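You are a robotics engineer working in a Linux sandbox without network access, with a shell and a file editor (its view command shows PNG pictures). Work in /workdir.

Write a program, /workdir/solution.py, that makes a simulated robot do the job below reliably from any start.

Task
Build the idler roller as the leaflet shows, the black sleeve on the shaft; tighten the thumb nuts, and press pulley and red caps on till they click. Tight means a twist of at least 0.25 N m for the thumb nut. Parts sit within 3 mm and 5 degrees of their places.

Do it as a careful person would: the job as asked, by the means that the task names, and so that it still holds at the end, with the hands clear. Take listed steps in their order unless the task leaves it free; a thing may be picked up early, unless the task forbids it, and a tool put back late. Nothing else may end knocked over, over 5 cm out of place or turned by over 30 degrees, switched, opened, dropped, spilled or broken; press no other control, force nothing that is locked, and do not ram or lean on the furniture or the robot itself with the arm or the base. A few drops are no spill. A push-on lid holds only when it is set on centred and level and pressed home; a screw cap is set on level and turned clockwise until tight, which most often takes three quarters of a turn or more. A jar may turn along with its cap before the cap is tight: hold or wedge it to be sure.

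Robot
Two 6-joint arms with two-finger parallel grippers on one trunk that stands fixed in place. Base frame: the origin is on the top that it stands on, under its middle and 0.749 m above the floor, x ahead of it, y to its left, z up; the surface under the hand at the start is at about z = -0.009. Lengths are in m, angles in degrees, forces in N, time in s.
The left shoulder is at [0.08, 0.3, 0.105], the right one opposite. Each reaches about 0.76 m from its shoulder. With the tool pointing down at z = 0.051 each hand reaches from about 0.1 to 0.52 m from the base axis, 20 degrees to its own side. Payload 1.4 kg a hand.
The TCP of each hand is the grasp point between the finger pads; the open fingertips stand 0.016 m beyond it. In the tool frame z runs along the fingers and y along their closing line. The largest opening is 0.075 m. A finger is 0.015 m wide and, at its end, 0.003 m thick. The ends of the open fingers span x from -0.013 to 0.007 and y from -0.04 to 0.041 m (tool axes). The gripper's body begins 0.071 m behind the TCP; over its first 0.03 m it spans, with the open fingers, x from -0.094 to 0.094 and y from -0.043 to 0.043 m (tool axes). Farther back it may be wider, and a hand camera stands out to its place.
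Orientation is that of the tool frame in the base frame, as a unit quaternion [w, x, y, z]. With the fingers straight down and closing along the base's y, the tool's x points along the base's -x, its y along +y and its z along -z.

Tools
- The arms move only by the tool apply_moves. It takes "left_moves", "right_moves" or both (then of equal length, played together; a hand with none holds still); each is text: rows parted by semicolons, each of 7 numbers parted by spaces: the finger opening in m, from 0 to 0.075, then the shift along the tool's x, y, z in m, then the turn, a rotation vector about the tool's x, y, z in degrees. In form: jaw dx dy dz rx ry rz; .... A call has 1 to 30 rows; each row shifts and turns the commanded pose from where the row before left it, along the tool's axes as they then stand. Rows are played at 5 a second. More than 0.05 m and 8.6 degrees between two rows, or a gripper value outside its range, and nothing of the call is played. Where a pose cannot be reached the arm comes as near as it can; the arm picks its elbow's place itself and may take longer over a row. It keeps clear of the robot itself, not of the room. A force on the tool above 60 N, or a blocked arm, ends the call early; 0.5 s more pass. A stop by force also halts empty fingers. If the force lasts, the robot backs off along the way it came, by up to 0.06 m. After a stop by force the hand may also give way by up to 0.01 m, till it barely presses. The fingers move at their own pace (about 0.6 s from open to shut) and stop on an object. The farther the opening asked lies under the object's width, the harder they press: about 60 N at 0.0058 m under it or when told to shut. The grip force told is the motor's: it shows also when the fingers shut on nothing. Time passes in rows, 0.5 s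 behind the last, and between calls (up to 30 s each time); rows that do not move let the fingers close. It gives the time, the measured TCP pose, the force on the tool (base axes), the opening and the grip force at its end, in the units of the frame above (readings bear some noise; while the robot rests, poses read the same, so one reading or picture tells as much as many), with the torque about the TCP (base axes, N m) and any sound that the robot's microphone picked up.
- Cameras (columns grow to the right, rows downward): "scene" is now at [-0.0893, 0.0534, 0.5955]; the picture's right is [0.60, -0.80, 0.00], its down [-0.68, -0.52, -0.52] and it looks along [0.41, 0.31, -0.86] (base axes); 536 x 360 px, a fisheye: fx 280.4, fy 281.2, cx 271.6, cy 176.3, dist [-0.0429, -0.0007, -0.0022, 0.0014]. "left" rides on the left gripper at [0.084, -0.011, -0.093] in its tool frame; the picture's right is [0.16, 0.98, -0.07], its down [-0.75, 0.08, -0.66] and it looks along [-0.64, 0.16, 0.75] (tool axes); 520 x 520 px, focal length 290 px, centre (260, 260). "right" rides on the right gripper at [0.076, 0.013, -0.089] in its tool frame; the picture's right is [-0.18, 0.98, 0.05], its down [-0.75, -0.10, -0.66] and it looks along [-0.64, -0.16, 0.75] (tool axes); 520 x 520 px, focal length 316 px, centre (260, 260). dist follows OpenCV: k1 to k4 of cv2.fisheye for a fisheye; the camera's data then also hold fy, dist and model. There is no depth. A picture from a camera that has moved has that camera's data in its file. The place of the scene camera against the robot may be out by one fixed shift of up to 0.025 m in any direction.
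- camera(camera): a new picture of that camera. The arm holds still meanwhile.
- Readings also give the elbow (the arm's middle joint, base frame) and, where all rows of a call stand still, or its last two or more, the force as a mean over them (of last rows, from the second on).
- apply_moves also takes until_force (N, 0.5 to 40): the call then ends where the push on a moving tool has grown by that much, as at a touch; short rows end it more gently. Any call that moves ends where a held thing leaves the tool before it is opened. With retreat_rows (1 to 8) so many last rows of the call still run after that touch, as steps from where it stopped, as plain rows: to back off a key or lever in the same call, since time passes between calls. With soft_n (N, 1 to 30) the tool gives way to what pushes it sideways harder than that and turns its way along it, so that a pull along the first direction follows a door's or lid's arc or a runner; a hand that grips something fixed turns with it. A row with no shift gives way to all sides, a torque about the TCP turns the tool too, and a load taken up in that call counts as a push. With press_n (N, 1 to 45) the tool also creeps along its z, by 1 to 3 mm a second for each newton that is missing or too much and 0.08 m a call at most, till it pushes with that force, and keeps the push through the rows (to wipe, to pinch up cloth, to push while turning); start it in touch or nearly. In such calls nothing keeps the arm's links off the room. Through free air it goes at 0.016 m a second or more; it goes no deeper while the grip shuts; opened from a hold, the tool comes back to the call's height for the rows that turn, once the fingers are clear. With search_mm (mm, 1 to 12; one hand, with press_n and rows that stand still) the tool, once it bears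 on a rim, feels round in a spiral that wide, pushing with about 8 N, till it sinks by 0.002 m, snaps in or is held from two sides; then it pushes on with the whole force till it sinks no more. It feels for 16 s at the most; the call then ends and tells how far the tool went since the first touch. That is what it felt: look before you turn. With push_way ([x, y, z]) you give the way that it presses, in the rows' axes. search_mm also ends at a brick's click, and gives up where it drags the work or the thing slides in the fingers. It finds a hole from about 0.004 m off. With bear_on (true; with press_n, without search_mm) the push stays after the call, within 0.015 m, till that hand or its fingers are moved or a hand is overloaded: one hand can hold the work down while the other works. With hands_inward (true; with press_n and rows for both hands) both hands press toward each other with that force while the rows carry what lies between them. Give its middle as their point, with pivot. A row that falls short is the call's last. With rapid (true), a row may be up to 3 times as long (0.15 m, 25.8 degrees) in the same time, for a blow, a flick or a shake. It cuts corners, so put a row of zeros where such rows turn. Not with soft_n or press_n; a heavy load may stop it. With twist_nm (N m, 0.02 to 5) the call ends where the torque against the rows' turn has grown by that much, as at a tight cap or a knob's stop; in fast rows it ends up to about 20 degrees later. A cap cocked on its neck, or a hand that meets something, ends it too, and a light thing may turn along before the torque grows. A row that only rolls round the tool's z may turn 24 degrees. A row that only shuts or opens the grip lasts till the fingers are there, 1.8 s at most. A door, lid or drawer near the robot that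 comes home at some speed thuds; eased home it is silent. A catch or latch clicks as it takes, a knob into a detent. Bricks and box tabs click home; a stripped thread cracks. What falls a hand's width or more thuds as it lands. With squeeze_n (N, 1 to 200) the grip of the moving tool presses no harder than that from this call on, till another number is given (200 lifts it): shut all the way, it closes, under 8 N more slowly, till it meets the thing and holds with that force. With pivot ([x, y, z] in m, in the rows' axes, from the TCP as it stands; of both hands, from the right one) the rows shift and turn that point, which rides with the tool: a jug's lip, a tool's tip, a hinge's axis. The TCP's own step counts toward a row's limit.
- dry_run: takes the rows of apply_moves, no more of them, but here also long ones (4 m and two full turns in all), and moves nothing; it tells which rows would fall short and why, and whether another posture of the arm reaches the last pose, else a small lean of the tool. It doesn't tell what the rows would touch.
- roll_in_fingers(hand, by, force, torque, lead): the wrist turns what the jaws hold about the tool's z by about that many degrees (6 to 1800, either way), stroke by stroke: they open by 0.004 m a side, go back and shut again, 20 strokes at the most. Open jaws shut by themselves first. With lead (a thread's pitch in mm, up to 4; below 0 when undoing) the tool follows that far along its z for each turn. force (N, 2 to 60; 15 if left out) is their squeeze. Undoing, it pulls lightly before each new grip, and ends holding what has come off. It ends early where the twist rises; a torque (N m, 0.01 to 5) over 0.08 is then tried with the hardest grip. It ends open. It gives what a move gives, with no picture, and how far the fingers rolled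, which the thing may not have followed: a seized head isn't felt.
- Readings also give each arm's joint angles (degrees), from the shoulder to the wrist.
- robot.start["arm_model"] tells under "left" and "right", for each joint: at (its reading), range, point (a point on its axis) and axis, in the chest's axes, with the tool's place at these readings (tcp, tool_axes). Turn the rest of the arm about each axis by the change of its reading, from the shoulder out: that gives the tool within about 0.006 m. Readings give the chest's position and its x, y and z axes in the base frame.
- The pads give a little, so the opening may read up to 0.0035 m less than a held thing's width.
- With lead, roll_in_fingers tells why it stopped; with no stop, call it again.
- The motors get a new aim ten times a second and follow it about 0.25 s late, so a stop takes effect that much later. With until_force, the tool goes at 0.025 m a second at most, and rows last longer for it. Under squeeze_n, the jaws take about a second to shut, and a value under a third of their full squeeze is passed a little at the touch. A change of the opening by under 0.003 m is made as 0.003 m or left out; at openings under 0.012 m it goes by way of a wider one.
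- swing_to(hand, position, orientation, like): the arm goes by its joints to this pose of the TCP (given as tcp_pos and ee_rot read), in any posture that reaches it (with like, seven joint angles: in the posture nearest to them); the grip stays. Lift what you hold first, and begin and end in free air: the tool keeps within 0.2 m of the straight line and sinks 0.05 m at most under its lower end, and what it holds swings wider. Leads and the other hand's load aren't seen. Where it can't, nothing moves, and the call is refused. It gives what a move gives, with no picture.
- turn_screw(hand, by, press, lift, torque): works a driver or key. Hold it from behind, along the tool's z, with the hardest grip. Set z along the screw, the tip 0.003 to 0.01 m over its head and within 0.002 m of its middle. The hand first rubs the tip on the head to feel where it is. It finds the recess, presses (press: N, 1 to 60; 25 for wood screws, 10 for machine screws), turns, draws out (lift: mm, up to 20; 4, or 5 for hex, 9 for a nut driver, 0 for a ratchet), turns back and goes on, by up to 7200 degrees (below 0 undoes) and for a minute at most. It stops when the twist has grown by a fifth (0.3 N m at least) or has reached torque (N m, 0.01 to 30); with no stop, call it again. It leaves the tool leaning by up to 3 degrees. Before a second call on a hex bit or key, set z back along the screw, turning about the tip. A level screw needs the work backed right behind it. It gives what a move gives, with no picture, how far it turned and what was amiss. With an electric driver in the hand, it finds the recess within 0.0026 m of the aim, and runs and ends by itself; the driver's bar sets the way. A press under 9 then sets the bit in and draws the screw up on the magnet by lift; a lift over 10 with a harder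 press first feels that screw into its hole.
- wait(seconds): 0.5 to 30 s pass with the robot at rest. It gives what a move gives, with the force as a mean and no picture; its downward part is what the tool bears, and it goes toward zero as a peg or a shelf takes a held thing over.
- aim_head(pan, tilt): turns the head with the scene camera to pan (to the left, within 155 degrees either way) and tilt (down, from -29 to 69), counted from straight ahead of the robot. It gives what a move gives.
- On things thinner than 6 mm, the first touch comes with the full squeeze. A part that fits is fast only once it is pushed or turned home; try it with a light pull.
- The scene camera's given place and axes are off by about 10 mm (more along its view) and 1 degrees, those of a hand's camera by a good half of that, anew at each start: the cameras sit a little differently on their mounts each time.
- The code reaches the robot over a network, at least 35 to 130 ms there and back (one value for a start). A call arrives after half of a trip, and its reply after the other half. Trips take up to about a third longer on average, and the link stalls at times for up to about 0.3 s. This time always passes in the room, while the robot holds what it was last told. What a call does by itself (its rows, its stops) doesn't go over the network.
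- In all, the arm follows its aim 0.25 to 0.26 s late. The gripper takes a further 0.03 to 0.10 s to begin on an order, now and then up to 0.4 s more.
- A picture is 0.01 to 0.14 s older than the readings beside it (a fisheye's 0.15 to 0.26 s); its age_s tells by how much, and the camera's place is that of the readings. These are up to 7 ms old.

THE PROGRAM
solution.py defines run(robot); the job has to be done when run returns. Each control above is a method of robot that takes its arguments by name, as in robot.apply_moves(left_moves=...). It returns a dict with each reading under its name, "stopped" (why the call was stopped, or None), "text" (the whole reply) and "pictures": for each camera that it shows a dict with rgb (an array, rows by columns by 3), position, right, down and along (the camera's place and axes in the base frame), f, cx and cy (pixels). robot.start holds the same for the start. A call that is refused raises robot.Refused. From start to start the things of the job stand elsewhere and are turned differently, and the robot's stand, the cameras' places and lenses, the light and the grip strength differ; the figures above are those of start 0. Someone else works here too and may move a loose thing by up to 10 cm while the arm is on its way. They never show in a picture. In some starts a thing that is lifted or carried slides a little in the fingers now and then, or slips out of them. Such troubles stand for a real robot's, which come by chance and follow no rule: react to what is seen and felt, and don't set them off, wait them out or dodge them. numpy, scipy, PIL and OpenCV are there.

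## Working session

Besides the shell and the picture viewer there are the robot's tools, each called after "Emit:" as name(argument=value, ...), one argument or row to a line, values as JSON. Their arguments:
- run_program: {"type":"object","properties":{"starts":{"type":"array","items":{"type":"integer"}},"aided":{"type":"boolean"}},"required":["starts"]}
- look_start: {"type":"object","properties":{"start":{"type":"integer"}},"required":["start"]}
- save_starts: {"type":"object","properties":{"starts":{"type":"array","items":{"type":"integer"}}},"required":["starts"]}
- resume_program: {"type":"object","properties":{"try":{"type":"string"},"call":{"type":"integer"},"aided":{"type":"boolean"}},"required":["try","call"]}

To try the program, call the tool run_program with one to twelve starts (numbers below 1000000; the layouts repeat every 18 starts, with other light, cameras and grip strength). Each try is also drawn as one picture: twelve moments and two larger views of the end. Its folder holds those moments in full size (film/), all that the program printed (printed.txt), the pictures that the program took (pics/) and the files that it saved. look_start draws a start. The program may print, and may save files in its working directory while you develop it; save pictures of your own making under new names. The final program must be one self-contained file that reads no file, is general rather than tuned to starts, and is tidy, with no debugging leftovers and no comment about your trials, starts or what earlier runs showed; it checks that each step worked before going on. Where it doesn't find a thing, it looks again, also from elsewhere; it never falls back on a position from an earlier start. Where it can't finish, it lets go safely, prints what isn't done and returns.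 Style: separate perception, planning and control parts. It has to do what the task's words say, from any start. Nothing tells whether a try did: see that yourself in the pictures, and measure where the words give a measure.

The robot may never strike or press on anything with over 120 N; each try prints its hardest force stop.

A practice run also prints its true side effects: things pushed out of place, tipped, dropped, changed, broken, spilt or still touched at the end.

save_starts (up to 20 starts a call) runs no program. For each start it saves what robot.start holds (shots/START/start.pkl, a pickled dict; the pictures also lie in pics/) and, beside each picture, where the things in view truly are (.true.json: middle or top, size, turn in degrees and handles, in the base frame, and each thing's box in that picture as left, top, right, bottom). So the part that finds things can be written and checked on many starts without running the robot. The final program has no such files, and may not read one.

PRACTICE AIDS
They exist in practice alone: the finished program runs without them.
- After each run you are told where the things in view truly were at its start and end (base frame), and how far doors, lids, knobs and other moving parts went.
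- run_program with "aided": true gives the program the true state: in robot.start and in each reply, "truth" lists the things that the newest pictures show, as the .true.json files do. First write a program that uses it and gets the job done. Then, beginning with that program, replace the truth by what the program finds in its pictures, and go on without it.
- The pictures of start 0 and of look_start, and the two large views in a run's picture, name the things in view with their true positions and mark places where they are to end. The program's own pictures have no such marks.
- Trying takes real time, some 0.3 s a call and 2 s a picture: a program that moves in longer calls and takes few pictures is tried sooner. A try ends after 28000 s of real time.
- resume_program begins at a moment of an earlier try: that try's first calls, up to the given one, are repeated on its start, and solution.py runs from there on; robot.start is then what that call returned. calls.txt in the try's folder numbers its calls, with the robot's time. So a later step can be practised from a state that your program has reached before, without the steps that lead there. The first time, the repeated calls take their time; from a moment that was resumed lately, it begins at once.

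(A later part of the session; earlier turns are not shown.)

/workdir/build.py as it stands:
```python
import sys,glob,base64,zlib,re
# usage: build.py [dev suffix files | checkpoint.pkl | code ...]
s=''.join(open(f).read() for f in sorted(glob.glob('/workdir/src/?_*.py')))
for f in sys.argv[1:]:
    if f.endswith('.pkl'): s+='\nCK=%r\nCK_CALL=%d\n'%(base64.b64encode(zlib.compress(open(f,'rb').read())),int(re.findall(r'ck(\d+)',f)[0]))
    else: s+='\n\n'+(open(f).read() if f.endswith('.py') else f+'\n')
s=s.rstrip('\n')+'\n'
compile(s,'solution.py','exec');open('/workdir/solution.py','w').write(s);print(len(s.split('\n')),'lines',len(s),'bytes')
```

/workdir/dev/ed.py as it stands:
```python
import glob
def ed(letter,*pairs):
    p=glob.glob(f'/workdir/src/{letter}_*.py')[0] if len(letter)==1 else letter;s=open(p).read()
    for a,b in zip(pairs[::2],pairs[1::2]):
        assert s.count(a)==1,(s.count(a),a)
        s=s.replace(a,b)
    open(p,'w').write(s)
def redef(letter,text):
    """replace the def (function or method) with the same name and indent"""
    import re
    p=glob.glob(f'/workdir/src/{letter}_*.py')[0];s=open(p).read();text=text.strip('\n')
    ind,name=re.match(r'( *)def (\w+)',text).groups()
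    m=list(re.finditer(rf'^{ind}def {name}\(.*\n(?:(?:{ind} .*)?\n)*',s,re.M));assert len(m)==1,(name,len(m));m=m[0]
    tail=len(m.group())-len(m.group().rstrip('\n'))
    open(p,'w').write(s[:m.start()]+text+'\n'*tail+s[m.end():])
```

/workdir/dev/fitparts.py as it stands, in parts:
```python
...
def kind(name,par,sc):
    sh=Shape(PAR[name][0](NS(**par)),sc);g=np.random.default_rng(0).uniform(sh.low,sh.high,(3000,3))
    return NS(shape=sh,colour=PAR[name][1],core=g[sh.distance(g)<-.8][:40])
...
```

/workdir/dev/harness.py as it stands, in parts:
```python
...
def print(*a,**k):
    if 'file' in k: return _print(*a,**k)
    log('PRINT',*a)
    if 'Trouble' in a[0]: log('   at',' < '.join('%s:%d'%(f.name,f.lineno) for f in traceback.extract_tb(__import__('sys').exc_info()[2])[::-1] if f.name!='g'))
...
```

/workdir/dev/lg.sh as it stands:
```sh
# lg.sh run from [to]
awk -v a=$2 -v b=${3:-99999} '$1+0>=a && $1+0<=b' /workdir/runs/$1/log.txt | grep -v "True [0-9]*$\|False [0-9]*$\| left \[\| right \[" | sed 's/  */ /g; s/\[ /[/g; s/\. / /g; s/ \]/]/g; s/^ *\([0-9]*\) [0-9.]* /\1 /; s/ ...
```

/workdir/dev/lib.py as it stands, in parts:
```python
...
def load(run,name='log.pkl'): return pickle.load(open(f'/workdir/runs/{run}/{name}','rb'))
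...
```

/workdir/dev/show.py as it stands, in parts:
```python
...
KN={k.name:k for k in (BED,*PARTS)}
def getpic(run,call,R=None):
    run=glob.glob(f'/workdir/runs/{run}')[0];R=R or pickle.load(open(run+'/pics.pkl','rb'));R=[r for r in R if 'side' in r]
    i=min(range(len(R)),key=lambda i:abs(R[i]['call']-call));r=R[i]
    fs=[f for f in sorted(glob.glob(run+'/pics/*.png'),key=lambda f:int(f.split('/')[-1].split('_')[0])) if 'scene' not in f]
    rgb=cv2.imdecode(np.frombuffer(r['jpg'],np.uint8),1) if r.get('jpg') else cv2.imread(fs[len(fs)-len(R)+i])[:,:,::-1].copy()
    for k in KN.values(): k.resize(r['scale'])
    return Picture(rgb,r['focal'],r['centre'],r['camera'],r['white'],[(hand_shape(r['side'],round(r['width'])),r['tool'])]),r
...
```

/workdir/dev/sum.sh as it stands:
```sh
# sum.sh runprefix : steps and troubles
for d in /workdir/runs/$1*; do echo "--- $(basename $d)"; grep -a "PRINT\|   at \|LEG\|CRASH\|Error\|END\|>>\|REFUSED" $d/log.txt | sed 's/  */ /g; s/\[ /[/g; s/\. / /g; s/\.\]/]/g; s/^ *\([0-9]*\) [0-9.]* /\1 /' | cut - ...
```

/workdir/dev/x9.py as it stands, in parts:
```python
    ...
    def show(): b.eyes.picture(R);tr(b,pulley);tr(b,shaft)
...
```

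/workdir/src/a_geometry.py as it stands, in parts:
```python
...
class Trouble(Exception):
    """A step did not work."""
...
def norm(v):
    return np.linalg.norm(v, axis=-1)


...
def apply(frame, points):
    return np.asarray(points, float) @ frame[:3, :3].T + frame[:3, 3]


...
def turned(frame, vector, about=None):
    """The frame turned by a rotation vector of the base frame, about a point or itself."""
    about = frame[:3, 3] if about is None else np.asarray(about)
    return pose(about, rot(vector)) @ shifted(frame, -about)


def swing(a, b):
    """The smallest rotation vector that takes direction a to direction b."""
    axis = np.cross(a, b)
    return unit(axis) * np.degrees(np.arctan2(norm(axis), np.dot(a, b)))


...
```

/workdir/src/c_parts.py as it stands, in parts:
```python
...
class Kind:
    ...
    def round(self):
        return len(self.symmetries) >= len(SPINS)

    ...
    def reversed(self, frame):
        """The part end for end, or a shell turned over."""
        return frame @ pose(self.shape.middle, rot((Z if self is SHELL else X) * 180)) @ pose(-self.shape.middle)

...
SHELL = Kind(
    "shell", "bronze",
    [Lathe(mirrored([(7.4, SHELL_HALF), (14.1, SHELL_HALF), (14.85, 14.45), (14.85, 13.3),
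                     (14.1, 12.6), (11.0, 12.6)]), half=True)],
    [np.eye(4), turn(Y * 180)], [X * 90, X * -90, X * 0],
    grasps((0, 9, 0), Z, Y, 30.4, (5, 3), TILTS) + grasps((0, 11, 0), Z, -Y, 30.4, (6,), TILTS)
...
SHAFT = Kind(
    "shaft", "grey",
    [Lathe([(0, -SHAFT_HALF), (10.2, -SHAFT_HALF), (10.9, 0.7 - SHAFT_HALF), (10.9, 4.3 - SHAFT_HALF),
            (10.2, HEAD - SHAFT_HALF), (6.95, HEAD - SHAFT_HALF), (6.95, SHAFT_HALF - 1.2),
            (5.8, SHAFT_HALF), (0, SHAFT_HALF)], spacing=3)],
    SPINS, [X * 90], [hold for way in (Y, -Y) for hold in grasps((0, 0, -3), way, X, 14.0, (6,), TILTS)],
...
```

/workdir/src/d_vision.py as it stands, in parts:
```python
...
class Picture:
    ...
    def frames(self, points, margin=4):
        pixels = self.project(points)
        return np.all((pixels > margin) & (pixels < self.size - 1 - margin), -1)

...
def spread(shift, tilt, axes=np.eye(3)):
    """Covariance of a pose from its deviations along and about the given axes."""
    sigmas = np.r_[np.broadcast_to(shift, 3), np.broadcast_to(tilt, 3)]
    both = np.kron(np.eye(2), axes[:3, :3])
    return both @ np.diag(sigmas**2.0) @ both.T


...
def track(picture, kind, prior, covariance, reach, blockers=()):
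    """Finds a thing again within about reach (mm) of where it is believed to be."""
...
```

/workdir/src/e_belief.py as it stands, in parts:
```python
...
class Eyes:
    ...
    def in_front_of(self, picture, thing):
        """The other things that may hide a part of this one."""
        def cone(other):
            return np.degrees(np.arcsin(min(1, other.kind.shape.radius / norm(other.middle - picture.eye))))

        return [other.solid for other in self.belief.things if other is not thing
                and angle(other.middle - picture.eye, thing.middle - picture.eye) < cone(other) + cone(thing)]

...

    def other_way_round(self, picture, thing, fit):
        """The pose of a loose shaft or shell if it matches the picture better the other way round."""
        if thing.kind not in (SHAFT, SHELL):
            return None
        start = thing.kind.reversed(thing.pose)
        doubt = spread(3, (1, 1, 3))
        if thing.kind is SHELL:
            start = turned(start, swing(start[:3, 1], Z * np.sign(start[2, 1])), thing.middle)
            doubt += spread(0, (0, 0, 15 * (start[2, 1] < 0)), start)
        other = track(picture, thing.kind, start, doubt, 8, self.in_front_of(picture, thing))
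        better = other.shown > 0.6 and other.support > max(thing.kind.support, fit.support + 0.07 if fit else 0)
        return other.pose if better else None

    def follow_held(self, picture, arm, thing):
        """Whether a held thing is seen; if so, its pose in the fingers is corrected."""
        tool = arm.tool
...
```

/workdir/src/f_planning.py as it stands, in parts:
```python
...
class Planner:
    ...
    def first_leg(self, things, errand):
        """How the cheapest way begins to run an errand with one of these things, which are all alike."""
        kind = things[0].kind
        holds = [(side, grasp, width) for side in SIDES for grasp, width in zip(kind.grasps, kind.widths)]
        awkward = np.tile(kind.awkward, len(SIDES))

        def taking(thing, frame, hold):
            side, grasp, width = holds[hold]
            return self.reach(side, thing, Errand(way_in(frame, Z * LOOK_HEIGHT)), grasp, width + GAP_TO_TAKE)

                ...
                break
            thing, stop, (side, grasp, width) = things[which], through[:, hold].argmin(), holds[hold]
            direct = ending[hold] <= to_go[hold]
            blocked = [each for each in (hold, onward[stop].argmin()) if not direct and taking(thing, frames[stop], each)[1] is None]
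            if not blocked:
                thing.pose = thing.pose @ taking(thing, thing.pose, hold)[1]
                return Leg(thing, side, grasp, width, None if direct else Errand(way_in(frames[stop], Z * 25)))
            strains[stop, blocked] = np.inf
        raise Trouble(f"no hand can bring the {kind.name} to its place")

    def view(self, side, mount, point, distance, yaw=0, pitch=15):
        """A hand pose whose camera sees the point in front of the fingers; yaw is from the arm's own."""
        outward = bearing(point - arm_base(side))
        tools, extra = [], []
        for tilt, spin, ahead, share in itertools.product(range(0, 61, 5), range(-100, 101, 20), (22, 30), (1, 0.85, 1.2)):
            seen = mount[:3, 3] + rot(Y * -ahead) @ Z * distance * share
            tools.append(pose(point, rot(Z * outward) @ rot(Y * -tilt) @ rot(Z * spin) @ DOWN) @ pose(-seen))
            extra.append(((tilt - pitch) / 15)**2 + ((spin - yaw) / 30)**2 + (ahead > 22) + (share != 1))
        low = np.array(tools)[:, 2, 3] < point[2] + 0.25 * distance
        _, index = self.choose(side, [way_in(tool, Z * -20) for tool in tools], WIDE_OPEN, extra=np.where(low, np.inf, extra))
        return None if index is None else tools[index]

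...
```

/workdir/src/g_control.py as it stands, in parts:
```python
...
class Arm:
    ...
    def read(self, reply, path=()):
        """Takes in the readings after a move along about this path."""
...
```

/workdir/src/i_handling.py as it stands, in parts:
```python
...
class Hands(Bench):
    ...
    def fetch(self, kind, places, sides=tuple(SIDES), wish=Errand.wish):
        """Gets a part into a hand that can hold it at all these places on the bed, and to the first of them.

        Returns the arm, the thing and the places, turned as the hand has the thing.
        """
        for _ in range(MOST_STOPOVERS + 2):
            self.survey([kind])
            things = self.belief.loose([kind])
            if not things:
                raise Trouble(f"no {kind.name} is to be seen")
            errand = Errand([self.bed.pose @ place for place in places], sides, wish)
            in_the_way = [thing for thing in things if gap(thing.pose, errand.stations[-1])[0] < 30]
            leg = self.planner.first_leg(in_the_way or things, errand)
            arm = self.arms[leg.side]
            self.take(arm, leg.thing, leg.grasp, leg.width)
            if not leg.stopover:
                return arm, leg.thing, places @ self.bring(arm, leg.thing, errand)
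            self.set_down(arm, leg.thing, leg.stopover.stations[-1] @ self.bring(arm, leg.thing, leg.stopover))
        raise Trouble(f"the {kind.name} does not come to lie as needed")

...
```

```bash
cd /workdir && sh dev/lg.sh 045_start11 385 | grep -v "bed s0"; python dev/show.py 045_start11 4 330 405:-:90 411:shell:3 415:shell:3 415:-:140
```

```text
389 shell s0.71 v1.00 [0.3 0.1 -0.7 0.1 0.1 -0.1] m0
392 shell s0.84 v1.00 [0.4 2.2 0.2 -0.2 0.2 -0.1] m1
392 other way 0.39 
393 shell s0.85 v1.00 [-0 0 0 -0.2 0.2 -0] m0
395 shell s0.83 v1.00 [-0.4 -0.2 -0.2 -0.3 0.3 0] m1
395 settle True 0 [1.3 -0 0.6 -0 0 0.3]
397 shell s0.84 v1.00 [0.1 0 0 -0.2 0.3 -0.1] m0
397 settle True 0 [0.1 0 0.7 -0.1 0.1 0.2]
399 grip 19.4 20.95 [-0.5 0 -0.5 0 0 0]
401 shell s0.76 v0.68 [-0.2 -0 0.2 -0.7 -0.3 -0] m0
401 shell s0.76 v0.68 [-0.3 -0.2 0.5 -0.9 -0.3 -0] m0
403 shell s0.79 v0.67 [-0 0.2 0.2 0.1 0.3 -0] m0
403 shell s0.78 v0.67 [-0.1 0.6 0.5 0.3 0.6 -0.1] m0
405 shell s0.74 v0.67 [0 0 -0 -0 0.1 0.1] m0
405 shell s0.73 v0.68 [0.1 -0.3 -0.7 0.5 0.5 0.2] m0
406 settle True 1 [-0.5 -0.1 -0.2 0.3 0 0.5]
407 shell s0.78 v0.67 [0.1 -0 -0.1 -0 -0 0.1] m0
407 shell s0.77 v0.69 [0.2 -0.4 -0.6 -0 -0.1 0.4] m0
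407 TRUTH shell [54.1 1 53] 105.0 178 belief [54.6 1.6 52.6]
408 lower True [0.3 -0.8 0.1 -1.2 -0.3 0.1]
412 shell s0.83 v0.67 [-0.1 -0 0.4 0.8 0.2 0.2] m0
412 measure True shell [54.1 -0.1 34]
412 TRUTH shell [54.8 -0.2 41] 105.0 180 belief [54.2 -0.1 41.1]
412 == RESULT 7 True she[-53.9 -0.1 27]/0 she[54.8 -0.2 27]/0 she[54.8 -0.2 41]/180 sha[5.1 -0.3 34]/90 sle[1 -0.3 33]/90 pul[79.6 -0.6 34]/90 bed [0.368, -0.191, 0.022] 105.0
412 == CHECKPOINT the right upper shell cpu 5.64
412 == STEP 8 the left upper shell
415 shell s0.64 v1.00 [0.8 -0.3 -0.8 0.1 -0.2 0.4] m1
415 other way 0.72 FLIPPED
415 shell s0.58 v1.00 [1.4 5.4 0.1 8 -2.1 0.6] m0
415 PRINT Trouble with the left upper shell: the shell lies the other way round.
415 at take:2090 < fetch:2141 < lay_upper_shell:2454 < persist:2285
421 PRINT Trouble with the left upper shell: no hand can bring the shell to its place.
421 at first_leg:1446 < fetch:2139 < lay_upper_shell:2454 < persist:2285
421 == RESULT 8 False she[-53.9 -0.1 27]/0 she[54.8 -0.2 41]/180 sha[5.1 -0.3 34]/90 sle[1 -0.3 33]/90 pul[79.6 -0.6 34]/90 bed [0.368, -0.191, 0.022] 105.0
421 END cpu 6.64
```

View /workdir/v/a.png

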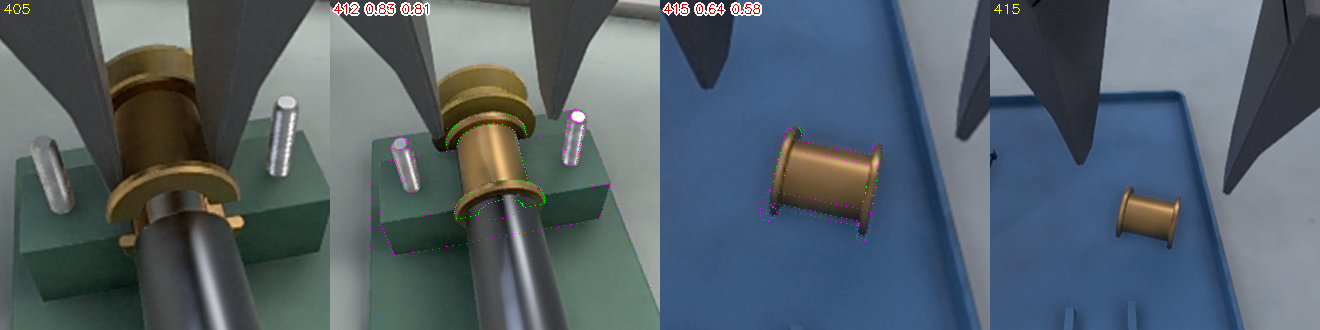

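```bash
cd /workdir && sed -n '/^def refine/,/^def fit_mount/p' src/d_vision.py | head -230
```

```text
def refine(picture, shape, start, prior, covariance, blockers=(), widths=(3, 2, 1.3, 0.9, 0.7)):
    """The pose near start at which the shape's contour lies on the picture's edges."""
    frame, stiffness = start, np.linalg.inv(covariance)
    for stage, width in enumerate(widths):
        if stage % 2 == 0:
            index, shown = picture.contour(shape, frame, blockers)
        if len(index) < 10:
            return Fit(prior, covariance)
        _, origins, across = picture.trace(shape, index, frame)
        offsets, strengths = picture.edges_across(origins, across, np.ceil(2.5 * width + 1))
        for _ in range(4):
            points, pixels, normals = picture.trace(shape, index, frame)
            gone = np.sum((pixels - origins) * across, 1)
            misses, sure = match_edges(offsets - gone[:, None], strengths, width)
            slopes = picture.sensitivity(points, normals)
            slopes = np.c_[slopes, np.radians(np.cross(points - frame[:3, 3], slopes))]
            if shape.round:
                slopes[:, 3:] -= np.outer(slopes[:, 3:] @ frame[:3, 2], frame[:3, 2])
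            weighted = slopes.T * sure * shape.weights[index] / (2 * width)**2
            information = weighted @ slopes + stiffness
            frame = moved(frame, np.linalg.solve(
                information, weighted @ misses + stiffness @ difference(prior, frame)))
    seen = unit(cv2.remap(picture.directions(1), np.float32(pixels[None]), None, cv2.INTER_LINEAR)[0])
    parallel = np.sum(seen * doubled(normals), 1) > 0.6
    support = np.average(sure * parallel, weights=shape.weights[index] + 1e-9)
    return Fit(frame, np.linalg.inv(information), support, shown)


def slide(picture, kind, frame, reach, shrink, index=None):
    """Best match within reach (shrunk pixels) of the pose: its score and its shift in pixels."""
    key = (shrink, kind.colour, reach)
    if key not in picture.cache:
        layers = [*np.moveaxis(picture.directions(shrink), 2, 0),
                  shrunk(picture.colour(kind.colour), shrink)]
        picture.cache[key] = [sliding_window_view(np.pad(layer, 2 * reach + 1), (2 * reach + 1,) * 2)
                              for layer in layers]
    cosines, sines, colour = picture.cache[key]

    def windows(layer, pixels):
        cells = np.round((pixels + 0.5) / shrink + reach + 0.5)
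        x, y = np.clip(cells, 0, np.array(layer.shape[1::-1]) - 1).astype(int).T
        return layer[y, x].reshape(len(x), -1)

    if index is None:
        index = kind.shape.coarse_contour(apply(inv(frame), picture.eye))
    _, pixels, normals = picture.trace(kind.shape, index, frame)
    cosine, sine = doubled(normals).T
    scores = cosine @ windows(cosines, pixels) + sine @ windows(sines, pixels)
    scores = scores / len(index) + 0.5 * windows(colour, picture.project(apply(frame, kind.core))).mean(0)
    row, column = divmod(scores.argmax(), 2 * reach + 1)
    return scores.max(), (np.array([column, row]) - reach) * shrink


def track(picture, kind, prior, covariance, reach, blockers=()):
    """Finds a thing again within about reach (mm) of where it is believed to be."""
    index, _ = picture.contour(kind.shape, prior, blockers)
    if len(index) < 10:
        return Fit(prior, covariance)
    size = apply(inv(picture.camera) @ prior, kind.shape.points[index].mean(0))[2] / picture.focal
    shrink = 1 if reach < 16 * size else 2
    _, shift = slide(picture, kind, prior, int(reach / size / shrink) + 1, shrink,
                     index[::len(index) // 250 + 1])
    start = shifted(prior, picture.camera[:3, :2] @ shift * size)
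    return refine(picture, kind.shape, start, prior, covariance, blockers)


# ======================================================================================
# Perception: finding things in a picture
# ======================================================================================

def surroundings(picture, shape, frame, distance=4.0):
    """Pixels on a ring a little outside the shape's outline."""
    hull = cv2.convexHull(np.float32(picture.project(apply(frame, shape.points[::3]))))[:, 0]
    ring = np.vstack([hull, hull[:1]])
    along = np.r_[0, np.cumsum(norm(np.diff(ring, axis=0)))]
    at = np.linspace(0, along[-1], 48, endpoint=False)
    ring = np.c_[np.interp(at, along, ring[:, 0]), np.interp(at, along, ring[:, 1])]
    normals = np.array([normal for _, _, normal, _ in polygon_sides(ring)])
    ring += normals * max(3.0, distance * picture.focal / norm(frame[:3, 3] - picture.eye))
    x, y = np.clip(np.round(ring), 0, picture.size - 1).astype(int).T
    return y, x


def looks_like(picture, kind, frame, blockers=()):
    """Whether the inside of the outline has the colour of that kind of part."""
    core = apply(frame, kind.core)
    core = core[picture.shows(core, blockers)]
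    return len(core) < 3 or picture.sample(picture.colour(kind.colour), core).mean() > 0.4


def stands_out(picture, kind, frame):
    """Whether the outline parts a thing from its surroundings, unlike a patch of something else."""
    ring, light = surroundings(picture, kind.shape, frame), picture.features[..., 0]
    if kind.colour != "grey":
        return picture.colour(kind.colour)[ring].mean() < 0.35
    if kind is NUT:
        face = frame @ pose(Z * NUT.shape.high[2] * (frame[2, 2] > 0))
        hole, rim = (np.median(picture.sample(light, apply(face, [heading(a) * radius for a in range(0, 360, 30)])))
                     for radius in (2, 5.3))
        return abs(frame[2, 2]) < 0.7 or hole < 0.85 * max(rim, 0.7 * np.median(light[ring]))
    inside = picture.sample(picture.features, apply(frame, kind.core))
    outside = np.median(picture.features[ring], 0)
    if kind is SLEEVE and np.percentile(inside[:, 0], 25) > 0.6 * np.percentile(light, 90):
        return False
    return np.median(norm((inside - outside) * [1, 2, 2])) > 0.25 * outside[0]


WIDE_SEARCH = (4, 3, 2, 1.3, 0.9, 0.7)


def detect(picture, kind, floor, rests, where=lambda point: True, blockers=(), height_doubt=5):
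    """All things of a kind that lie on the floor height in one of the rests, best first."""
    shape, reach = kind.shape, 14

    def shrink_at(point):
        return max(1, round(2 * shape.radius * picture.focal / norm(point - picture.eye) / 60))

    def best_of(rest, yaws, point, shrink, cells):
        frames = [kind.lying(rest, yaw, np.r_[point[:2], floor]) for yaw in yaws]
        results = [slide(picture, kind, frame, cells, shrink) for frame in frames]
        best = int(np.argmax([score for score, _ in results]))
        score, shift = results[best]
        return score, yaws[best], picture.on_level(picture.project(point) + shift, point[2])

    def worth_trying(pixel, point, shrink):
        size = reach + 0.5 * shape.radius * picture.focal / norm(point - picture.eye) / shrink
        (x0, y0), (x1, y1) = np.maximum(pixel / shrink + [[-size], [size]], 0).astype(int)
        edges = norm(picture.directions(shrink)[y0:y1, x0:x1]) > 0.4
        colour = picture.colour(kind.colour)[y0 * shrink:y1 * shrink, x0 * shrink:x1 * shrink]
        return edges.sum() > 25 and colour.sum() > (shape.radius * picture.focal / norm(point - picture.eye))**2 / 8

    found = []
    for rest in rests:
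        height = apply(kind.lying(rest, 0, Z * floor), shape.middle)[2]
        step = 10 if shape.radius > 40 else 20
        upright = kind.round and abs(rot(rest)[2, 2]) > 0.9
        yaws = [0] if upright else range(0, 360 if kind in (SHAFT, NUT, RED_CAP) or rest[1] else 180, step)
        leads, row = [], 10
        while row < picture.size[1]:
            shrink = shrink_at(picture.on_level([picture.centre[0], row], height))
            pixels = np.array([(x, row) for x in range(10, picture.size[0], 2 * reach * shrink - 3)])
            points = picture.on_level(pixels, height)
            leads += [best_of(rest, yaws, point, shrink, reach)
                      for pixel, point, shown in zip(pixels, points, picture.shows(points))
                      if shown and where(point) and worth_trying(pixel, point, shrink)]
            row += 2 * reach * shrink - 3
        tried = []
        for score, yaw, point in sorted(leads, key=lambda lead: -lead[0]):
            if score < 0.5 or len(tried) > kind.count + 3:
                break
            if any(norm(point - other) < 12 for other in tried):
                continue
            tried.append(point)
            for share in (1, 0.5, 0.25):
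                near = [yaw + step * share * k + flip for k in (0, -1, 1)
                        for flip in ((0, 180) if kind is SHAFT else (0,))]
                shrink = max(1, round(shrink_at(point) * max(share, 0.5)))
                _, yaw, point = best_of(rest, near[:1] if upright else near, point, shrink, 7)
            start = kind.lying(rest, yaw, np.r_[point[:2], floor])
            doubt = spread((15, 15, height_doubt), (2, 2, 15))
            if kind is SHELL and start[2, 1] < -0.5:
                doubt = doubt + spread(0, (0, 0, 15), start)
            starts = [start, kind.reversed(start)] if kind is SHAFT else [start]
            fit = max((refine(picture, shape, each, each, doubt, blockers, WIDE_SEARCH) for each in starts),
                      key=lambda fit: fit.support)
            if (fit.support > kind.support and fit.shown > 0.75 and stands_out(picture, kind, fit.pose)
                    and looks_like(picture, kind, fit.pose, blockers)):
                found.append(fit)
    kept = []
    for fit in sorted(found, key=lambda fit: -fit.support):
        if not any(overlap(kind, fit.pose, kind, other.pose) for other in kept):
            kept.append(fit)
    return kept


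def overlap(kind, frame, other, other_frame, slack=3.0):
    """Whether two things would take up the same room."""
    core = apply(inv(other_frame) @ frame, kind.core)
    return np.mean(other.shape.distance(core) < slack) > 0.3


def find_tray(pictures, parts, table):
    """The pose and size of the tray round these points, by the straight edges of its rim."""
    middle = np.r_[parts[:, :2].mean(0), table]

    def best_rim(yaw):
        normal, along = heading(yaw), heading(yaw + 90)
        offsets = ((parts - middle) @ normal).max() + np.arange(8, 170, 1.5)
        starts = middle + offsets[:, None, None] * normal + np.arange(-100, 101, 10)[:, None] * along
        total, count = 0, 20
        for picture in pictures:
            inside = ((picture.eye - middle) @ normal < offsets)[:, None, None]
            for points in (starts + Z * TRAY_RIM - normal * np.where(inside, 0, 3),
                           starts + inside * (Z * TRAY_FLOOR - 3 * normal)):
                pixels = picture.project(points)
                normals = unit(picture.project(points + along) - pixels)[..., ::-1] * [1, -1]
                total = total + picture.agreement(pixels, normals, 2) * points.shape[1]
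                count = count + picture.frames(points).sum(1)
        scores = total / count
        return scores.max(), offsets[scores.argmax()]

    scores, offsets = np.array([best_rim(yaw) for yaw in range(360)]).T.reshape(2, 4, 90)
    yaw = scores.sum(0).argmax()
    ahead, left, behind, right = offsets[:, yaw]
    frame = pose(middle, rot(Z * yaw)) @ pose(((ahead - behind) / 2, (left - right) / 2, 0))
    return frame, (ahead + behind, left + right)


def fit_mount(side, shots):
```

```bash
cd /workdir && cat > /tmp/t.py <<'E'
import sys;__name__='x'
exec(open('/workdir/dev/show.py').read())
out=[]
for run in ['040_start1','040_start8','040_start11','040_start16','045_start11']:
  R=load(run,'pics.pkl')
  for r in R:
    if 'side' not in r: continue
    P=None
    bed=[t for n,t in r['things'] if n=='bed']
    for n,t in r['things']:
        if n!='shell' or t[2,3]>r['table']+22 or norm(t[:3,3]-r['tool'][:3,3])<35: continue
        if P is None: P,_=getpic(run,r['call'],R)
        m=apply(t,SHELL.shape.middle)
        if not P.frames(m) or norm(m-P.eye)>380: continue
        c=[x for x in r['truth'] if x['name']=='bearing shell' and norm(np.array(x['centre'])*1000-m)<25]
        if not c: continue
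        up=c[0]['tilt']<90
        bl=[(KN[a].shape,b) for a,b in r['things'] if b is not t and norm(b[:3,3]-m)<120]
        res={}
        for s in (t,SHELL.reversed(t)):
            s=turned(s,swing(s[:3,1],Z*np.sign(s[2,1])),m)
            f=track(P,SHELL,s,spread(3,(1,1,3))+spread(0,(0,0,3*(s[2,1]<0)),s),8,bl)
            res[(s[2,1]<0)==up]=f
        if res[True].shown>.6: out.append((run[-2:],r['call'],c[0]['tilt'],round(norm(m-P.eye)),round(res[True].support,2),round(res[False].support,2)))
print(len(out));out.sort(key=lambda o:o[4]-o[5])
for o in out[:14]: print(*o)
print(np.percentile([o[4]-o[5] for o in out],[10,25,50,75]),sorted({o[2] for o in out}))
E
python /tmp/t.py
```

```text
144
11 66 180 310 0.62 0.72
11 366 180 172 0.64 0.71
11 415 180 171 0.63 0.7
t1 92 180 204 0.68 0.74
t8 59 180 231 0.63 0.68
11 75 180 303 0.54 0.59
16 59 180 272 0.6 0.63
11 367 180 172 0.65 0.68
t1 94 180 188 0.66 0.68
t1 107 180 190 0.69 0.7
11 77 180 309 0.52 0.53
11 57 180 270 0.62 0.62
11 63 180 311 0.54 0.54
11 389 180 169 0.69 0.68
[0.01 0.16 0.29 0.4 ] [15, 180]
```

```bash
cd /workdir && cat >> /tmp/t.py <<'E'
for k in (15,180): print(k,sum(o[2]==k for o in out),np.percentile([o[4]-o[5] for o in out if o[2]==k],[0,2,5,10,25,50,75]))
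print([o for o in out if o[2]==15][:5])
E
python /tmp/t.py | tail -3; sed -i 's/3\*(s\[2,1\]<0)/8*(s[2,1]<0)/' /tmp/t.py; python /tmp/t.py | tail -3
```

```text
15 48 [0.14 0.14 0.15 0.21 0.3  0.36 0.43]
180 96 [-0.1  -0.07 -0.05 -0.01  0.11  0.24  0.36]
[('t8', 61, 15, 238, np.float64(0.66), np.float64(0.52)), ('11', 81, 15, 154, np.float64(0.63), np.float64(0.49)), ('11', 124, 15, 171, np.float64(0.65), np.float64(0.51)), ('11', 63, 15, 283, np.float64(0.68), np.float64(0.5)), ('11', 75, 15, 283, np.float64(0.67), np.float64(0.48))]
15 48 [0.14 0.16 0.2  0.24 0.31 0.37 0.43]
180 96 [-0.09 -0.06 -0.05 -0.02  0.1   0.24  0.35]
[('t8', 61, 15, 238, np.float64(0.66), np.float64(0.52)), ('11', 63, 15, 283, np.float64(0.66), np.float64(0.5)), ('11', 75, 15, 283, np.float64(0.67), np.float64(0.48)), ('t1', 65, 15, 288, np.float64(0.7), np.float64(0.47)), ('11', 75, 15, 290, np.float64(0.66), np.float64(0.43))]
```

```bash
cd /workdir && cat > /tmp/e.py <<'E'
exec(open('dev/ed.py').read())
redef('e','''
    def other_way_round(self, picture, thing, fit):
        """The pose of a loose shaft or shell if it matches the picture better the other way round."""
        if thing.kind not in (SHAFT, SHELL):
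            return None
        start, doubt, handicap = thing.kind.reversed(thing.pose), spread(3, (1, 1, 3)), 0.07
        if thing.kind is SHELL:
            # The gleams on a shell's back are easily taken for the edges of its hollow.
            hollow_up = start[2, 1] < 0
            start = turned(start, swing(start[:3, 1], -Z if hollow_up else Z), thing.middle)
            doubt, handicap = doubt + spread(0, (0, 0, 8 * hollow_up), start), 0.22 if hollow_up else -0.03
        other = track(picture, thing.kind, start, doubt, 8, self.in_front_of(picture, thing))
        better = other.shown > 0.6 and other.support > max(thing.kind.support, fit.support + handicap if fit else 0)
        return other.pose if better else None
''')
ed('f','''        raise Trouble(f"no hand can bring the {kind.name} to its place")''','''        return None''','"""How the cheapest way begins to run an errand with one of these things, which are all alike."""','"""How the cheapest way, if there is any, begins to run an errand with one of these like things."""')
ed('i','''            arm = self.arms[leg.side]
''','''            if not leg:
                self.forget(*things)
                raise Trouble(f"no hand can bring a {kind.name} to its place")
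            arm = self.arms[leg.side]
''')
redef('h','''
    def forget(self, *things):
        for thing in things:
            self.last_poses[thing.kind] = thing.pose
            self.belief.things.remove(thing)
''')
E
python /tmp/e.py; python build.py dev/harness.py "ATTEMPTS=2;QUIT=1" runs/045_start11/ck0412.pkl
```

```text
2708 lines 380559 bytes
```

Emit:
resume_program(
  try="045_start11",
  call=412,
  aided=true,
)

```text
start 11: the program ran to its end; ended at 2017 s after 765 calls; force stops 0; side effects: none; picture: runs/046_start11/film.png
truly, at the start (base frame, m): bearing bed middle [0.368, -0.191, 0.022], turned 105.0 degrees; bearing shell middle [0.245, 0.204, 0.004], turned 93.0 degrees; bearing shell middle [0.248, 0.148, 0.004], turned 93.0 degrees; bearing shell middle [0.23, 0.098, 0.004], turned 165.0 degrees; bearing shell middle [0.27, 0.039, 0.004], turned -131.0 degrees; idler shaft middle [0.4, 0.13, 0.011], turned 3.0 degrees; roller sleeve middle [0.331, 0.173, 0.016], turned 3.0 degrees; bearing cap middle [0.398, -0.428, 0.009], turned -141.0 degrees; bearing cap middle [0.357, -0.486, 0.009], turned -72.0 degrees; belt pulley middle [0.336, 0.068, 0.016], turned 3.0 degrees; nipple cap middle [0.352, -0.543, 0.003], turned 15.0 degrees; thumb nut middle [0.292, -0.431, 0.006], turned -119.0 degrees; thumb nut middle [0.274, -0.467, 0.006], turned 35.0 degrees; nipple cap middle [0.39, -0.573, 0.003], turned -32.0 degrees; thumb nut middle [0.286, -0.508, 0.006], turned 105.0 degrees; thumb nut middle [0.288, -0.554, 0.006], turned -41.0 degrees
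truly, at the end (base frame, m): bearing bed middle [0.367, -0.191, 0.022], turned 104.0 degrees; bearing shell middle [0.354, -0.139, 0.02], turned -76.0 degrees; bearing shell middle [0.354, -0.139, 0.034], turned -76.0 degrees; idler shaft middle [0.368, -0.196, 0.027], turned -166.0 degrees; roller sleeve middle [0.367, -0.192, 0.026], turned -166.0 degrees; bearing cap middle [0.354, -0.139, 0.039], turned -76.0 degrees; bearing cap middle [0.381, -0.243, 0.039], turned -76.0 degrees; belt pulley middle [0.387, -0.267, 0.027], turned 14.0 degrees; nipple cap middle [0.381, -0.243, 0.051], turned 74.0 degrees; thumb nut middle [0.406, -0.237, 0.048], turned -71.0 degrees; thumb nut middle [0.38, -0.132, 0.048], turned 118.0 degrees; nipple cap middle [0.354, -0.139, 0.051], turned 36.0 degrees; thumb nut middle [0.354, -0.25, 0.048], turned 158.0 degrees; thumb nut middle [0.328, -0.145, 0.048], turned 38.0 degrees; idler cap tray middle [0.33, -0.493, -0.001], turned -97.0 degrees; idler shaft tray middle [0.321, 0.124, 0.005], turned -86.0 degrees
```

```bash
cd /workdir && sh dev/sum.sh 046
```

```text
--- 046_start11
412 LEG shell [224 97 6] left [27] [240 -60 -5]
437 LEG shell [238 -57 2] right [33] None
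468 LEG bearing cap [350 -487 11] right [11] None
496 LEG bearing cap [392 -428 11] right [11] None
524 LEG thumb nut [286 -432 8] right [5] None
634 LEG thumb nut [280 -508 8] right [5] None
752 LEG thumb nut [268 -467 9] right [5] None
882 LEG thumb nut [282 -554 8] right [5] None
1041 LEG red cap [346 -543 5] right [10] None
1095 >> apply_moves {} heard: snap
1097 LEG red cap [384 -573 5] right [10] None
1172 >> apply_moves {} heard: snap
1177 PRINT The idler roller is built.
1177 END cpu 35.77
```

```bash
cd /workdir; sh dev/lg.sh 046_start11 524 1041 | grep "twist\|TRUTH\|STEP\|lower" | awk '/TRUTH/{t=$0;sub(/.*nut /,"",t);next}{print $0, t; t=""}' | cut -c1-130
```

```text
524 == STEP 11 the far right thumb nut 524 TRUTH bearing cap [-54.8 0.2 46] -75.0 0 belief [-54 0.3 46.6]
545 lower True [-0.7 -1.1 -3.4 -1.1 0.6 3.1] [54.8 26.7 69] -70.0 1 belief [54 26.9 68.8]
547 twist False 16 0 [-0.02 -0.2 0.06] 22.7 
556 twist False 29 0 [-0.07 -0.33 0.08] 22.3 [53.6 26 60] 172.0 0 belief [54.2 26.7 60.3]
567 twist False 29 0 [-0.02 0.18 0.03] 22.4 [54.5 25.8 59] -52.0 0 belief [54.2 26.7 59.3]
577 twist False 29 0 [0.03 0.13 0.04] 22.6 [54.5 25.8 59] 86.0 0 belief [54.1 26.7 58.6]
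586 twist False 29 0 [-0.07 0.2 0.07] 22.4 [54.5 25.8 58] -138.0 0 belief [54.1 26.7 57.9]
595 twist False 29 0 [0.09 -0.16 0.06] 22.6 [54.5 25.8 58] -1.0 0 belief [54.1 26.7 57.2]
604 twist False 29 0 [-0.02 -0.22 0.05] 22.1 [54.8 26.7 57] 135.0 0 belief [54.1 26.7 56.7]
613 twist False 29 8 [0 -0.23 0.09] 22.7 [54.8 26.7 56] -87.0 0 belief [54.1 26.7 56.1]
621 twist True 29 8 [-0.11 0.08 0.5] 22.2 [54.8 26.7 56] 51.0 0 belief [54.1 26.7 55.5]
630 twist True 29 8 [-0.03 0.01 0.52] 22.7 [54.8 26.7 55] -60.0 0 belief [54.1 26.7 55.1]
634 == STEP 12 the near right thumb nut 
660 lower True [0.1 -1.2 -3.2 -1.6 0 -0.4] [54.6 -24.9 70] 160.0 1 belief [53.7 -25.8 69.6]
662 twist False 16 0 [0.09 0.11 0.04] 22.7 
673 twist False 29 0 [-0.04 -0.19 0.04] 22.2 [53.9 -26.9 60] 44.0 0 belief [54.2 -26.6 60]
682 twist False 29 0 [0.02 -0.03 0.06] 22.7 [54.3 -25.9 59] -177.0 0 belief [54.1 -26.6 59]
692 twist False 29 0 [-0.01 -0.39 0.07] 22.2 [54.3 -25.9 59] -41.0 0 belief [54.1 -26.6 58.4]
702 twist False 29 0 [0.02 -0.33 0.06] 22.6 [55.3 -26.2 58] 97.0 0 belief [54.1 -26.6 57.7]
711 twist False 29 0 [0.07 -0.18 0.06] 22.6 [55.3 -26.2 58] -124.0 0 belief [54.1 -26.6 57.1]
720 twist False 29 0 [-0.02 -0.29 0.03] 22.3 [55.3 -26.2 57] 13.0 0 belief [54.1 -26.6 56.4]
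729 twist False 29 8 [-0.04 -0.23 0.07] 22.7 [55.3 -26.2 56] 152.0 0 belief [54.1 -26.6 55.9]
740 twist True 29 8 [-0.04 -0.03 0.56] 22.3 [55.3 -26.2 56] -72.0 0 belief [54.1 -26.7 55.3]
748 twist True 29 8 [0.01 -0.08 0.59] 22.6 [55.3 -26.2 55] 159.0 0 belief [54.1 -26.6 55]
752 == STEP 13 the far left thumb nut 
773 lower True [0.7 -1.4 -0.1 -0.4 0.7 5.9] [-54.1 26.9 71] 116.0 2 belief [-53.6 27.1 70.1]
775 twist False 17 0 [-0.01 0 0] 22.3 
785 twist False 29 0 [-0.05 -0.04 0.05] 22.6 [-54.1 26.9 60] -5.0 0 belief [-53.9 26.8 59.9]
794 twist False 29 0 [-0.05 0.07 0.07] 22.6 [-54.1 26.9 59] 134.0 0 belief [-54 26.7 58.7]
804 twist False 29 0 [0.07 -0.15 0.06] 22.4 [-54.1 26.9 59] -90.0 0 belief [-54 26.7 58]
813 twist False 29 0 [0.1 -0.3 0.06] 22.7 [-54.1 26.9 58] 49.0 0 belief [-54 26.7 57.4]
822 twist False 29 0 [-0.15 0.2 0.04] 22.6 [-54.1 26.9 58] -134.0 0 belief [-54 26.7 56.8]
832 twist False 29 0 [-0.17 0.39 0.07] 22.6 [-54.1 26.9 57] 48.0 0 belief [-54 26.7 56.2]
841 twist False 29 8 [0.03 -0.25 0.04] 22.6 [-54.3 25.9 57] -133.0 0 belief [-54 26.7 55.7]
854 twist False 29 8 [-0.11 0.03 0.08] 22.7 [-54.1 26.9 56] 54.0 0 belief [-54 26.7 55.4]
868 twist True 29 8 [-0.08 -0.04 0.41] 22.3 [-54.3 25.9 56] -127.0 0 belief [-54 26.7 54.9]
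878 twist True 29 8 [0.02 -0.05 0.54] 22.6 [-54.3 25.9 55] 135.0 0 belief [-54 26.7 54.6]
882 == STEP 14 the near left thumb nut 
936 lower True [0.3 -1 -1.8 -0 -0.7 -4] [-53.1 -27 71] 42.0 2 belief [-54.2 -26.2 69.6]
937 twist False 15 0 [-0.04 -0.2 0.01] 22.3 
946 twist False 29 0 [0.02 -0.18 0.06] 22.7 [-53.1 -27 60] -64.0 0 belief [-53.9 -26.6 59.9]
959 twist False 29 0 [0.1 -0.18 0.09] 22.3 [-53.1 -27 59] 77.0 0 belief [-54 -26.6 58.9]
973 twist False 29 0 [-0.16 0.14 0.03] 22.6 [-54.1 -26.7 59] -148.0 0 belief [-54 -26.6 58.1]
985 twist False 29 0 [-0.12 0.22 0.04] 22.4 [-54.1 -26.7 58] -11.0 0 belief [-54 -26.6 57.5]
999 twist False 29 0 [-0.16 0.16 0.06] 22.4 [-54.1 -26.7 58] 123.0 0 belief [-54 -26.6 56.9]
1008 twist False 29 0 [0.03 -0.06 0.05] 22.7 [-54.1 -26.7 57] -98.0 0 belief [-54 -26.6 56.3]
1019 twist False 29 8 [-0.11 -0.1 0.06] 22.2 [-54.1 -26.7 56] 41.0 0 belief [-54 -26.6 55.7]
1028 twist True 29 8 [-0.09 0.11 0.43] 22.8 [-54.1 -26.7 56] 177.0 0 belief [-54 -26.6 55.2]
1037 twist True 29 8 [-0.08 0.1 0.54] 22.7 [-54.1 -26.7 55] 41.0 0 belief [-54 -26.6 54.7]
1041 == STEP 15 setting on the right red cap 
```

View /workdir/runs/046_start11/film.png

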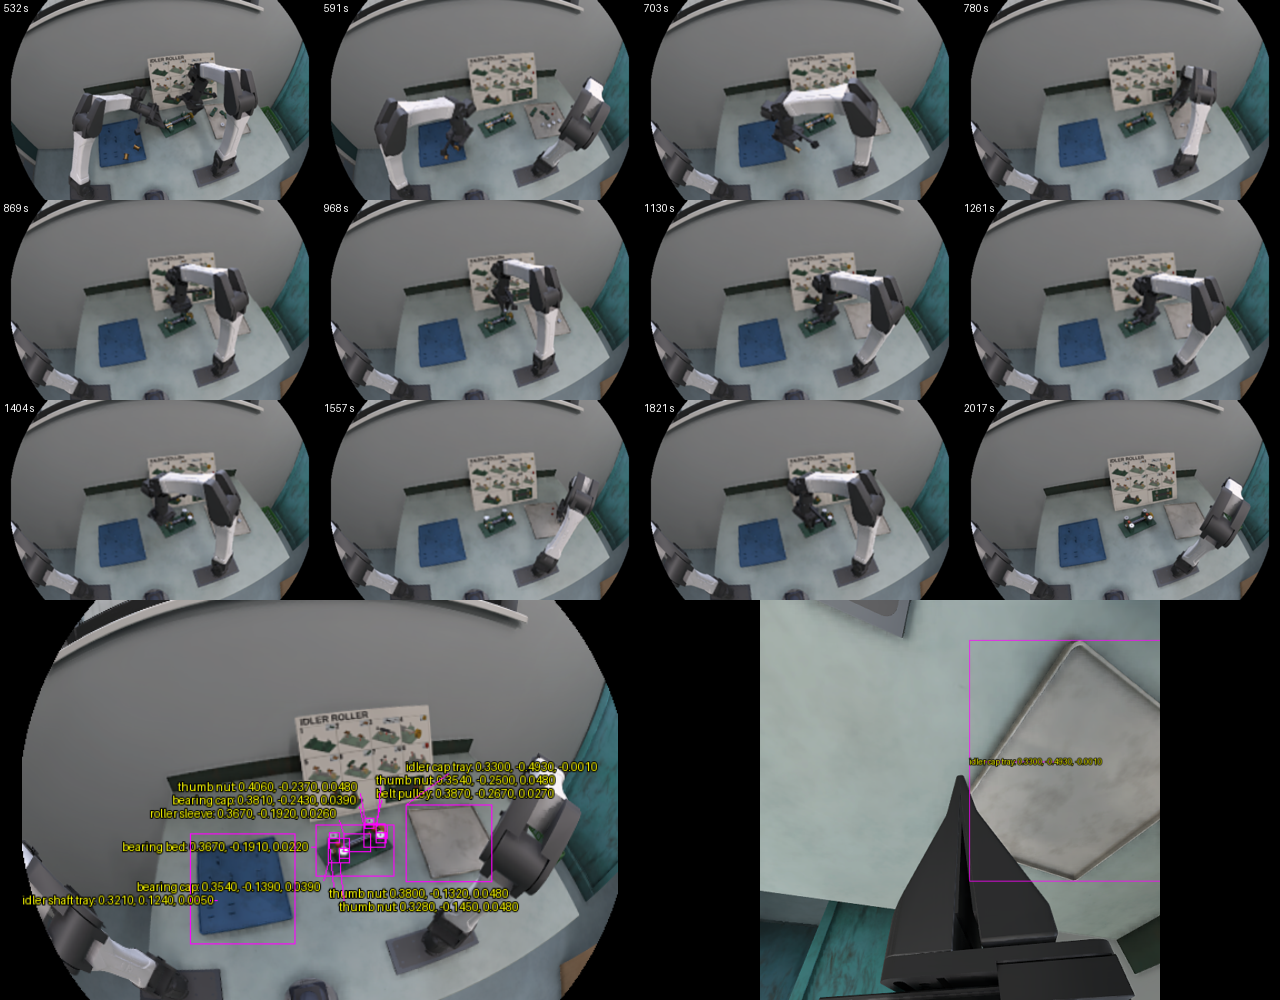

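```bash
cd /workdir && sh dev/lg.sh 046_start11 1097 1177 | grep -v "bed s0" | awk '/red cap s0/{if(k++%2)next}{print}' | cut -c1-110
```

```text
1097 == RESULT 16 True she[-53.6 -0 27]/0 she[54.8 0.8 27]/0 she[-53.6 -0 41]/180 she[53.8 1 41]/180 sha[5.1 -
1097 == CHECKPOINT pressing the right red cap home cpu 28.65
1097 == STEP 17 setting on the left red cap
1099 red cap s0.81 v1.00 [0.2 0.5 0.3 -0 0.3 -0] m0
1104 settle True 3 [0.5 0.1 -3.5 -0.3 -0.6 0.2]
1106 red cap s0.85 v1.00 [-0.9 -0.4 -0.1 0.4 -0.3 -0.1] m5
1107 settle True 1 [0.5 0 -0.5 -0.6 -0.3 0.1]
1108 grip 12.2 13.33 [-1.1 0 -0.4 0 0 0]
1110 red cap s0.79 v0.58 [-1 1.1 0.6 -0.7 -0.3 0] m0
1112 bearing cap s0.78 v0.22 [0.9 0.1 -0.1 -0 0.1 -0.2] m2
1112 measure True bearing cap [-54 0.6 33.6]
1112 TRUTH bearing cap [-53.6 -0 46] -76.0 0 belief [-54 0.6 45.7]
1113 red cap s0.67 v0.58 [-1.5 -0.4 1.9 0 -0.3 -0] m1
1115 red cap s0.78 v0.58 [-0.8 -0.2 0.8 -0.3 1 0] m0
1121 settle False 6 [-2.6 -0.8 -0.5 0.2 1.8 -2.4]
1122 red cap s0.67 v0.58 [-0.3 -0 0.3 0.1 0.5 0] m0
1128 settle False 6 [-0.9 -0.3 -0.4 0 1.2 -2.2]
1129 red cap NOT SEEN s0.41 v0.64 [-4.3 -1.1 -1.9 -2.2 7.4 0.1] m4
1135 settle False 6 [-0.9 -0.3 -0.7 -0.1 1.4 -2.6]
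1136 red cap s0.68 v0.58 [-0.1 0 0.2 0.2 -0.1 0] m0
1136 red cap NOT SEEN s0.35 v0.66 [-4.3 -1.3 -1.6 -2.2 6.4 0.1] m3
1142 settle True 6 [-0.1 -0.1 -0.3 -1 1.2 -5.6]
1143 red cap s0.76 v0.57 [-0.2 -0 0 -0.1 0.5 0] m0
1143 TRUTH red cap [-54.1 2.1 66] 28.0 2 belief [-54 1.2 67.1]
1145 ramp ('r', [-54.1, 1.5, 59.6]) [2 1 1.] [3 2 11.]
1146 ramp ('r', [-54.2, 1.6, 59.6]) [2 2 1.] [2 0 11.]
1147 ramp ('r', [-54.3, 1.1, 59.6]) [2 1 0.] [3 1 11.]
1148 ramp ('r', [-53.5, -1.0, 57.8]) [2 1 2.] [2 2 10.]
1149 ramp ('r', [-53.6, -0.5, 57.8]) [1 1 1.] [-1 1 5.]
1150 ramp ('r', [-53.8, 0.3, 54.6]) [2 1 0.] [-1 -0 2.]
1150 lower True [-0 -0.7 2.2 1.5 1.1 6]
1154 measure True red cap [-54.3 0.1 54.1]
1154 TRUTH red cap [-54.3 1.2 59] 35.0 0 belief [-54.3 0.1 60.1]
1154 == RESULT 17 True she[-53.6 -0 27]/0 she[54.8 0.8 27]/0 she[-53.6 -0 41]/180 she[53.8 1 41]/180 sha[5.1 -
1154 == CHECKPOINT setting on the left red cap cpu 33.61
1154 == STEP 18 pressing the left red cap home
1156 red cap s0.87 v1.00 [-0.3 -0.3 1.2 -0.3 0 -0] m1
1156 measure True red cap [-54.1 0.7 52.9]
1156 TRUTH red cap [-54.3 1.2 59] 35.0 0 belief [-54.1 0.7 58.9]
1158 measure True red cap [-54 0.6 53]
1158 TRUTH red cap [-54.3 1.2 59] 35.0 0 belief [-54 0.6 58.9]
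1160 red cap s0.90 v0.68 [-0.4 -0.4 0.7 0.1 0 0] m0
1160 measure True red cap [-54 0.5 53]
1160 TRUTH red cap [-54.3 1.2 59] 35.0 0 belief [-54 0.5 59]
1168 settle False 8 [0.2 -1.4 -0 -1 -0.1 -0]
1169 ramp ('r', [-54.0, -0.6, 63.4]) [2 1 1.] [4 2 10.]
1170 ramp ('r', [-53.9, -0.4, 62.9]) [3 1 1.] [3 1 12.]
1171 ramp ('r', [-53.5, 0.1, 62.6]) [1 1 1.] [2 1 13.]
1172 >> apply_moves {} heard: snap
1172 ramp ('r', [-53.9, -0.2, 61.9]) [2 1 0.] [3 1 18.]
1173 ramp ('r', [-54.0, 0.4, 63.5]) [2 2 1.] [3 1 2.]
1174 == RESULT 18 True she[-53.6 -0 27]/0 she[54.8 0.8 27]/0 she[-53.6 -0 41]/180 she[53.8 1 41]/180 sha[5.1 -
1174 == CHECKPOINT pressing the left red cap home cpu 35.66
1174 == STEP 99 standing clear
1177 == RESULT 99 True she[-53.6 -0 27]/0 she[54.8 0.8 27]/0 she[-53.6 -0 41]/180 she[53.8 1 41]/180 sha[5.1 -
1177 PRINT The idler roller is built.
1177 END cpu 35.77
```

```bash
cd /workdir && python build.py dev/harness.py "ATTEMPTS=2;QUIT=1;STOP=18;verbose()" runs/046_start11/ck1097.pkl; python - <<'E'
import pickle,numpy as np
for r in pickle.load(open('/workdir/runs/046_start11/pics.pkl','rb')):
    if r['call'] in (1122,1129,1160) or 900<r['call']<936 or 1058<r['call']<1080: print(r['call'],r['joints'].round(1),r['tool'][:3,2].round(2))
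E
```

```text
2708 lines 381866 bytes
903 [-49.   25.9   0.5 -29.2  -2.4  -3.1] [-0.02  0.01 -1.  ]
905 [ 31.8  14.3   5.7 -22.4  -0.1   2.9] [-0.03 -0.01 -1.  ]
907 [ 31.4  14.3   8.7 -26.5  -0.5   2.9] [-0.01 -0.   -1.  ]
914 [ 31.4  14.2   9.1 -26.7  -0.6   0. ] [-0.01 -0.   -1.  ]
921 [ 31.3  14.2   7.8 -26.9  -0.7   0.3] [ 0.02  0.01 -1.  ]
928 [ 31.3  14.5   7.8 -26.5  -0.8  -0.6] [ 0.01 -0.   -1.  ]
935 [ 31.3  14.5   7.8 -26.5  -1.1  -1.6] [ 0.01 -0.01 -1.  ]
1060 [-40.   33.8 -10.5 -27.2  -2.4  -0.6] [-0.01 -0.01 -1.  ]
1062 [ 11.5  17.8   2.7 -23.   -0.4   3.9] [-0.02  0.   -1.  ]
1063 [ 11.5  17.8   2.7 -23.   -0.4   3.9] [-0.02  0.   -1.  ]
1065 [ 11.4  18.    6.  -27.4  -0.9   3. ] [-0.01 -0.   -1.  ]
1072 [ 11.2  17.1   6.5 -30.   -1.2   1.3] [ 0.05  0.01 -1.  ]
1075 [ 11.2  17.    6.5 -29.   -1.2   1.6] [ 0.03  0.   -1.  ]
1122 [ 28.6  18.6   3.8 -29.3  -1.2 -13. ] [ 0.05  0.02 -1.  ]
1129 [ 28.5  18.6   3.9 -29.   -1.1 -13. ] [ 0.05  0.02 -1.  ]
1160 [ 30.1  20.5   0.  -24.2   4.8  19.5] [-0.04  0.07 -1.  ]
```

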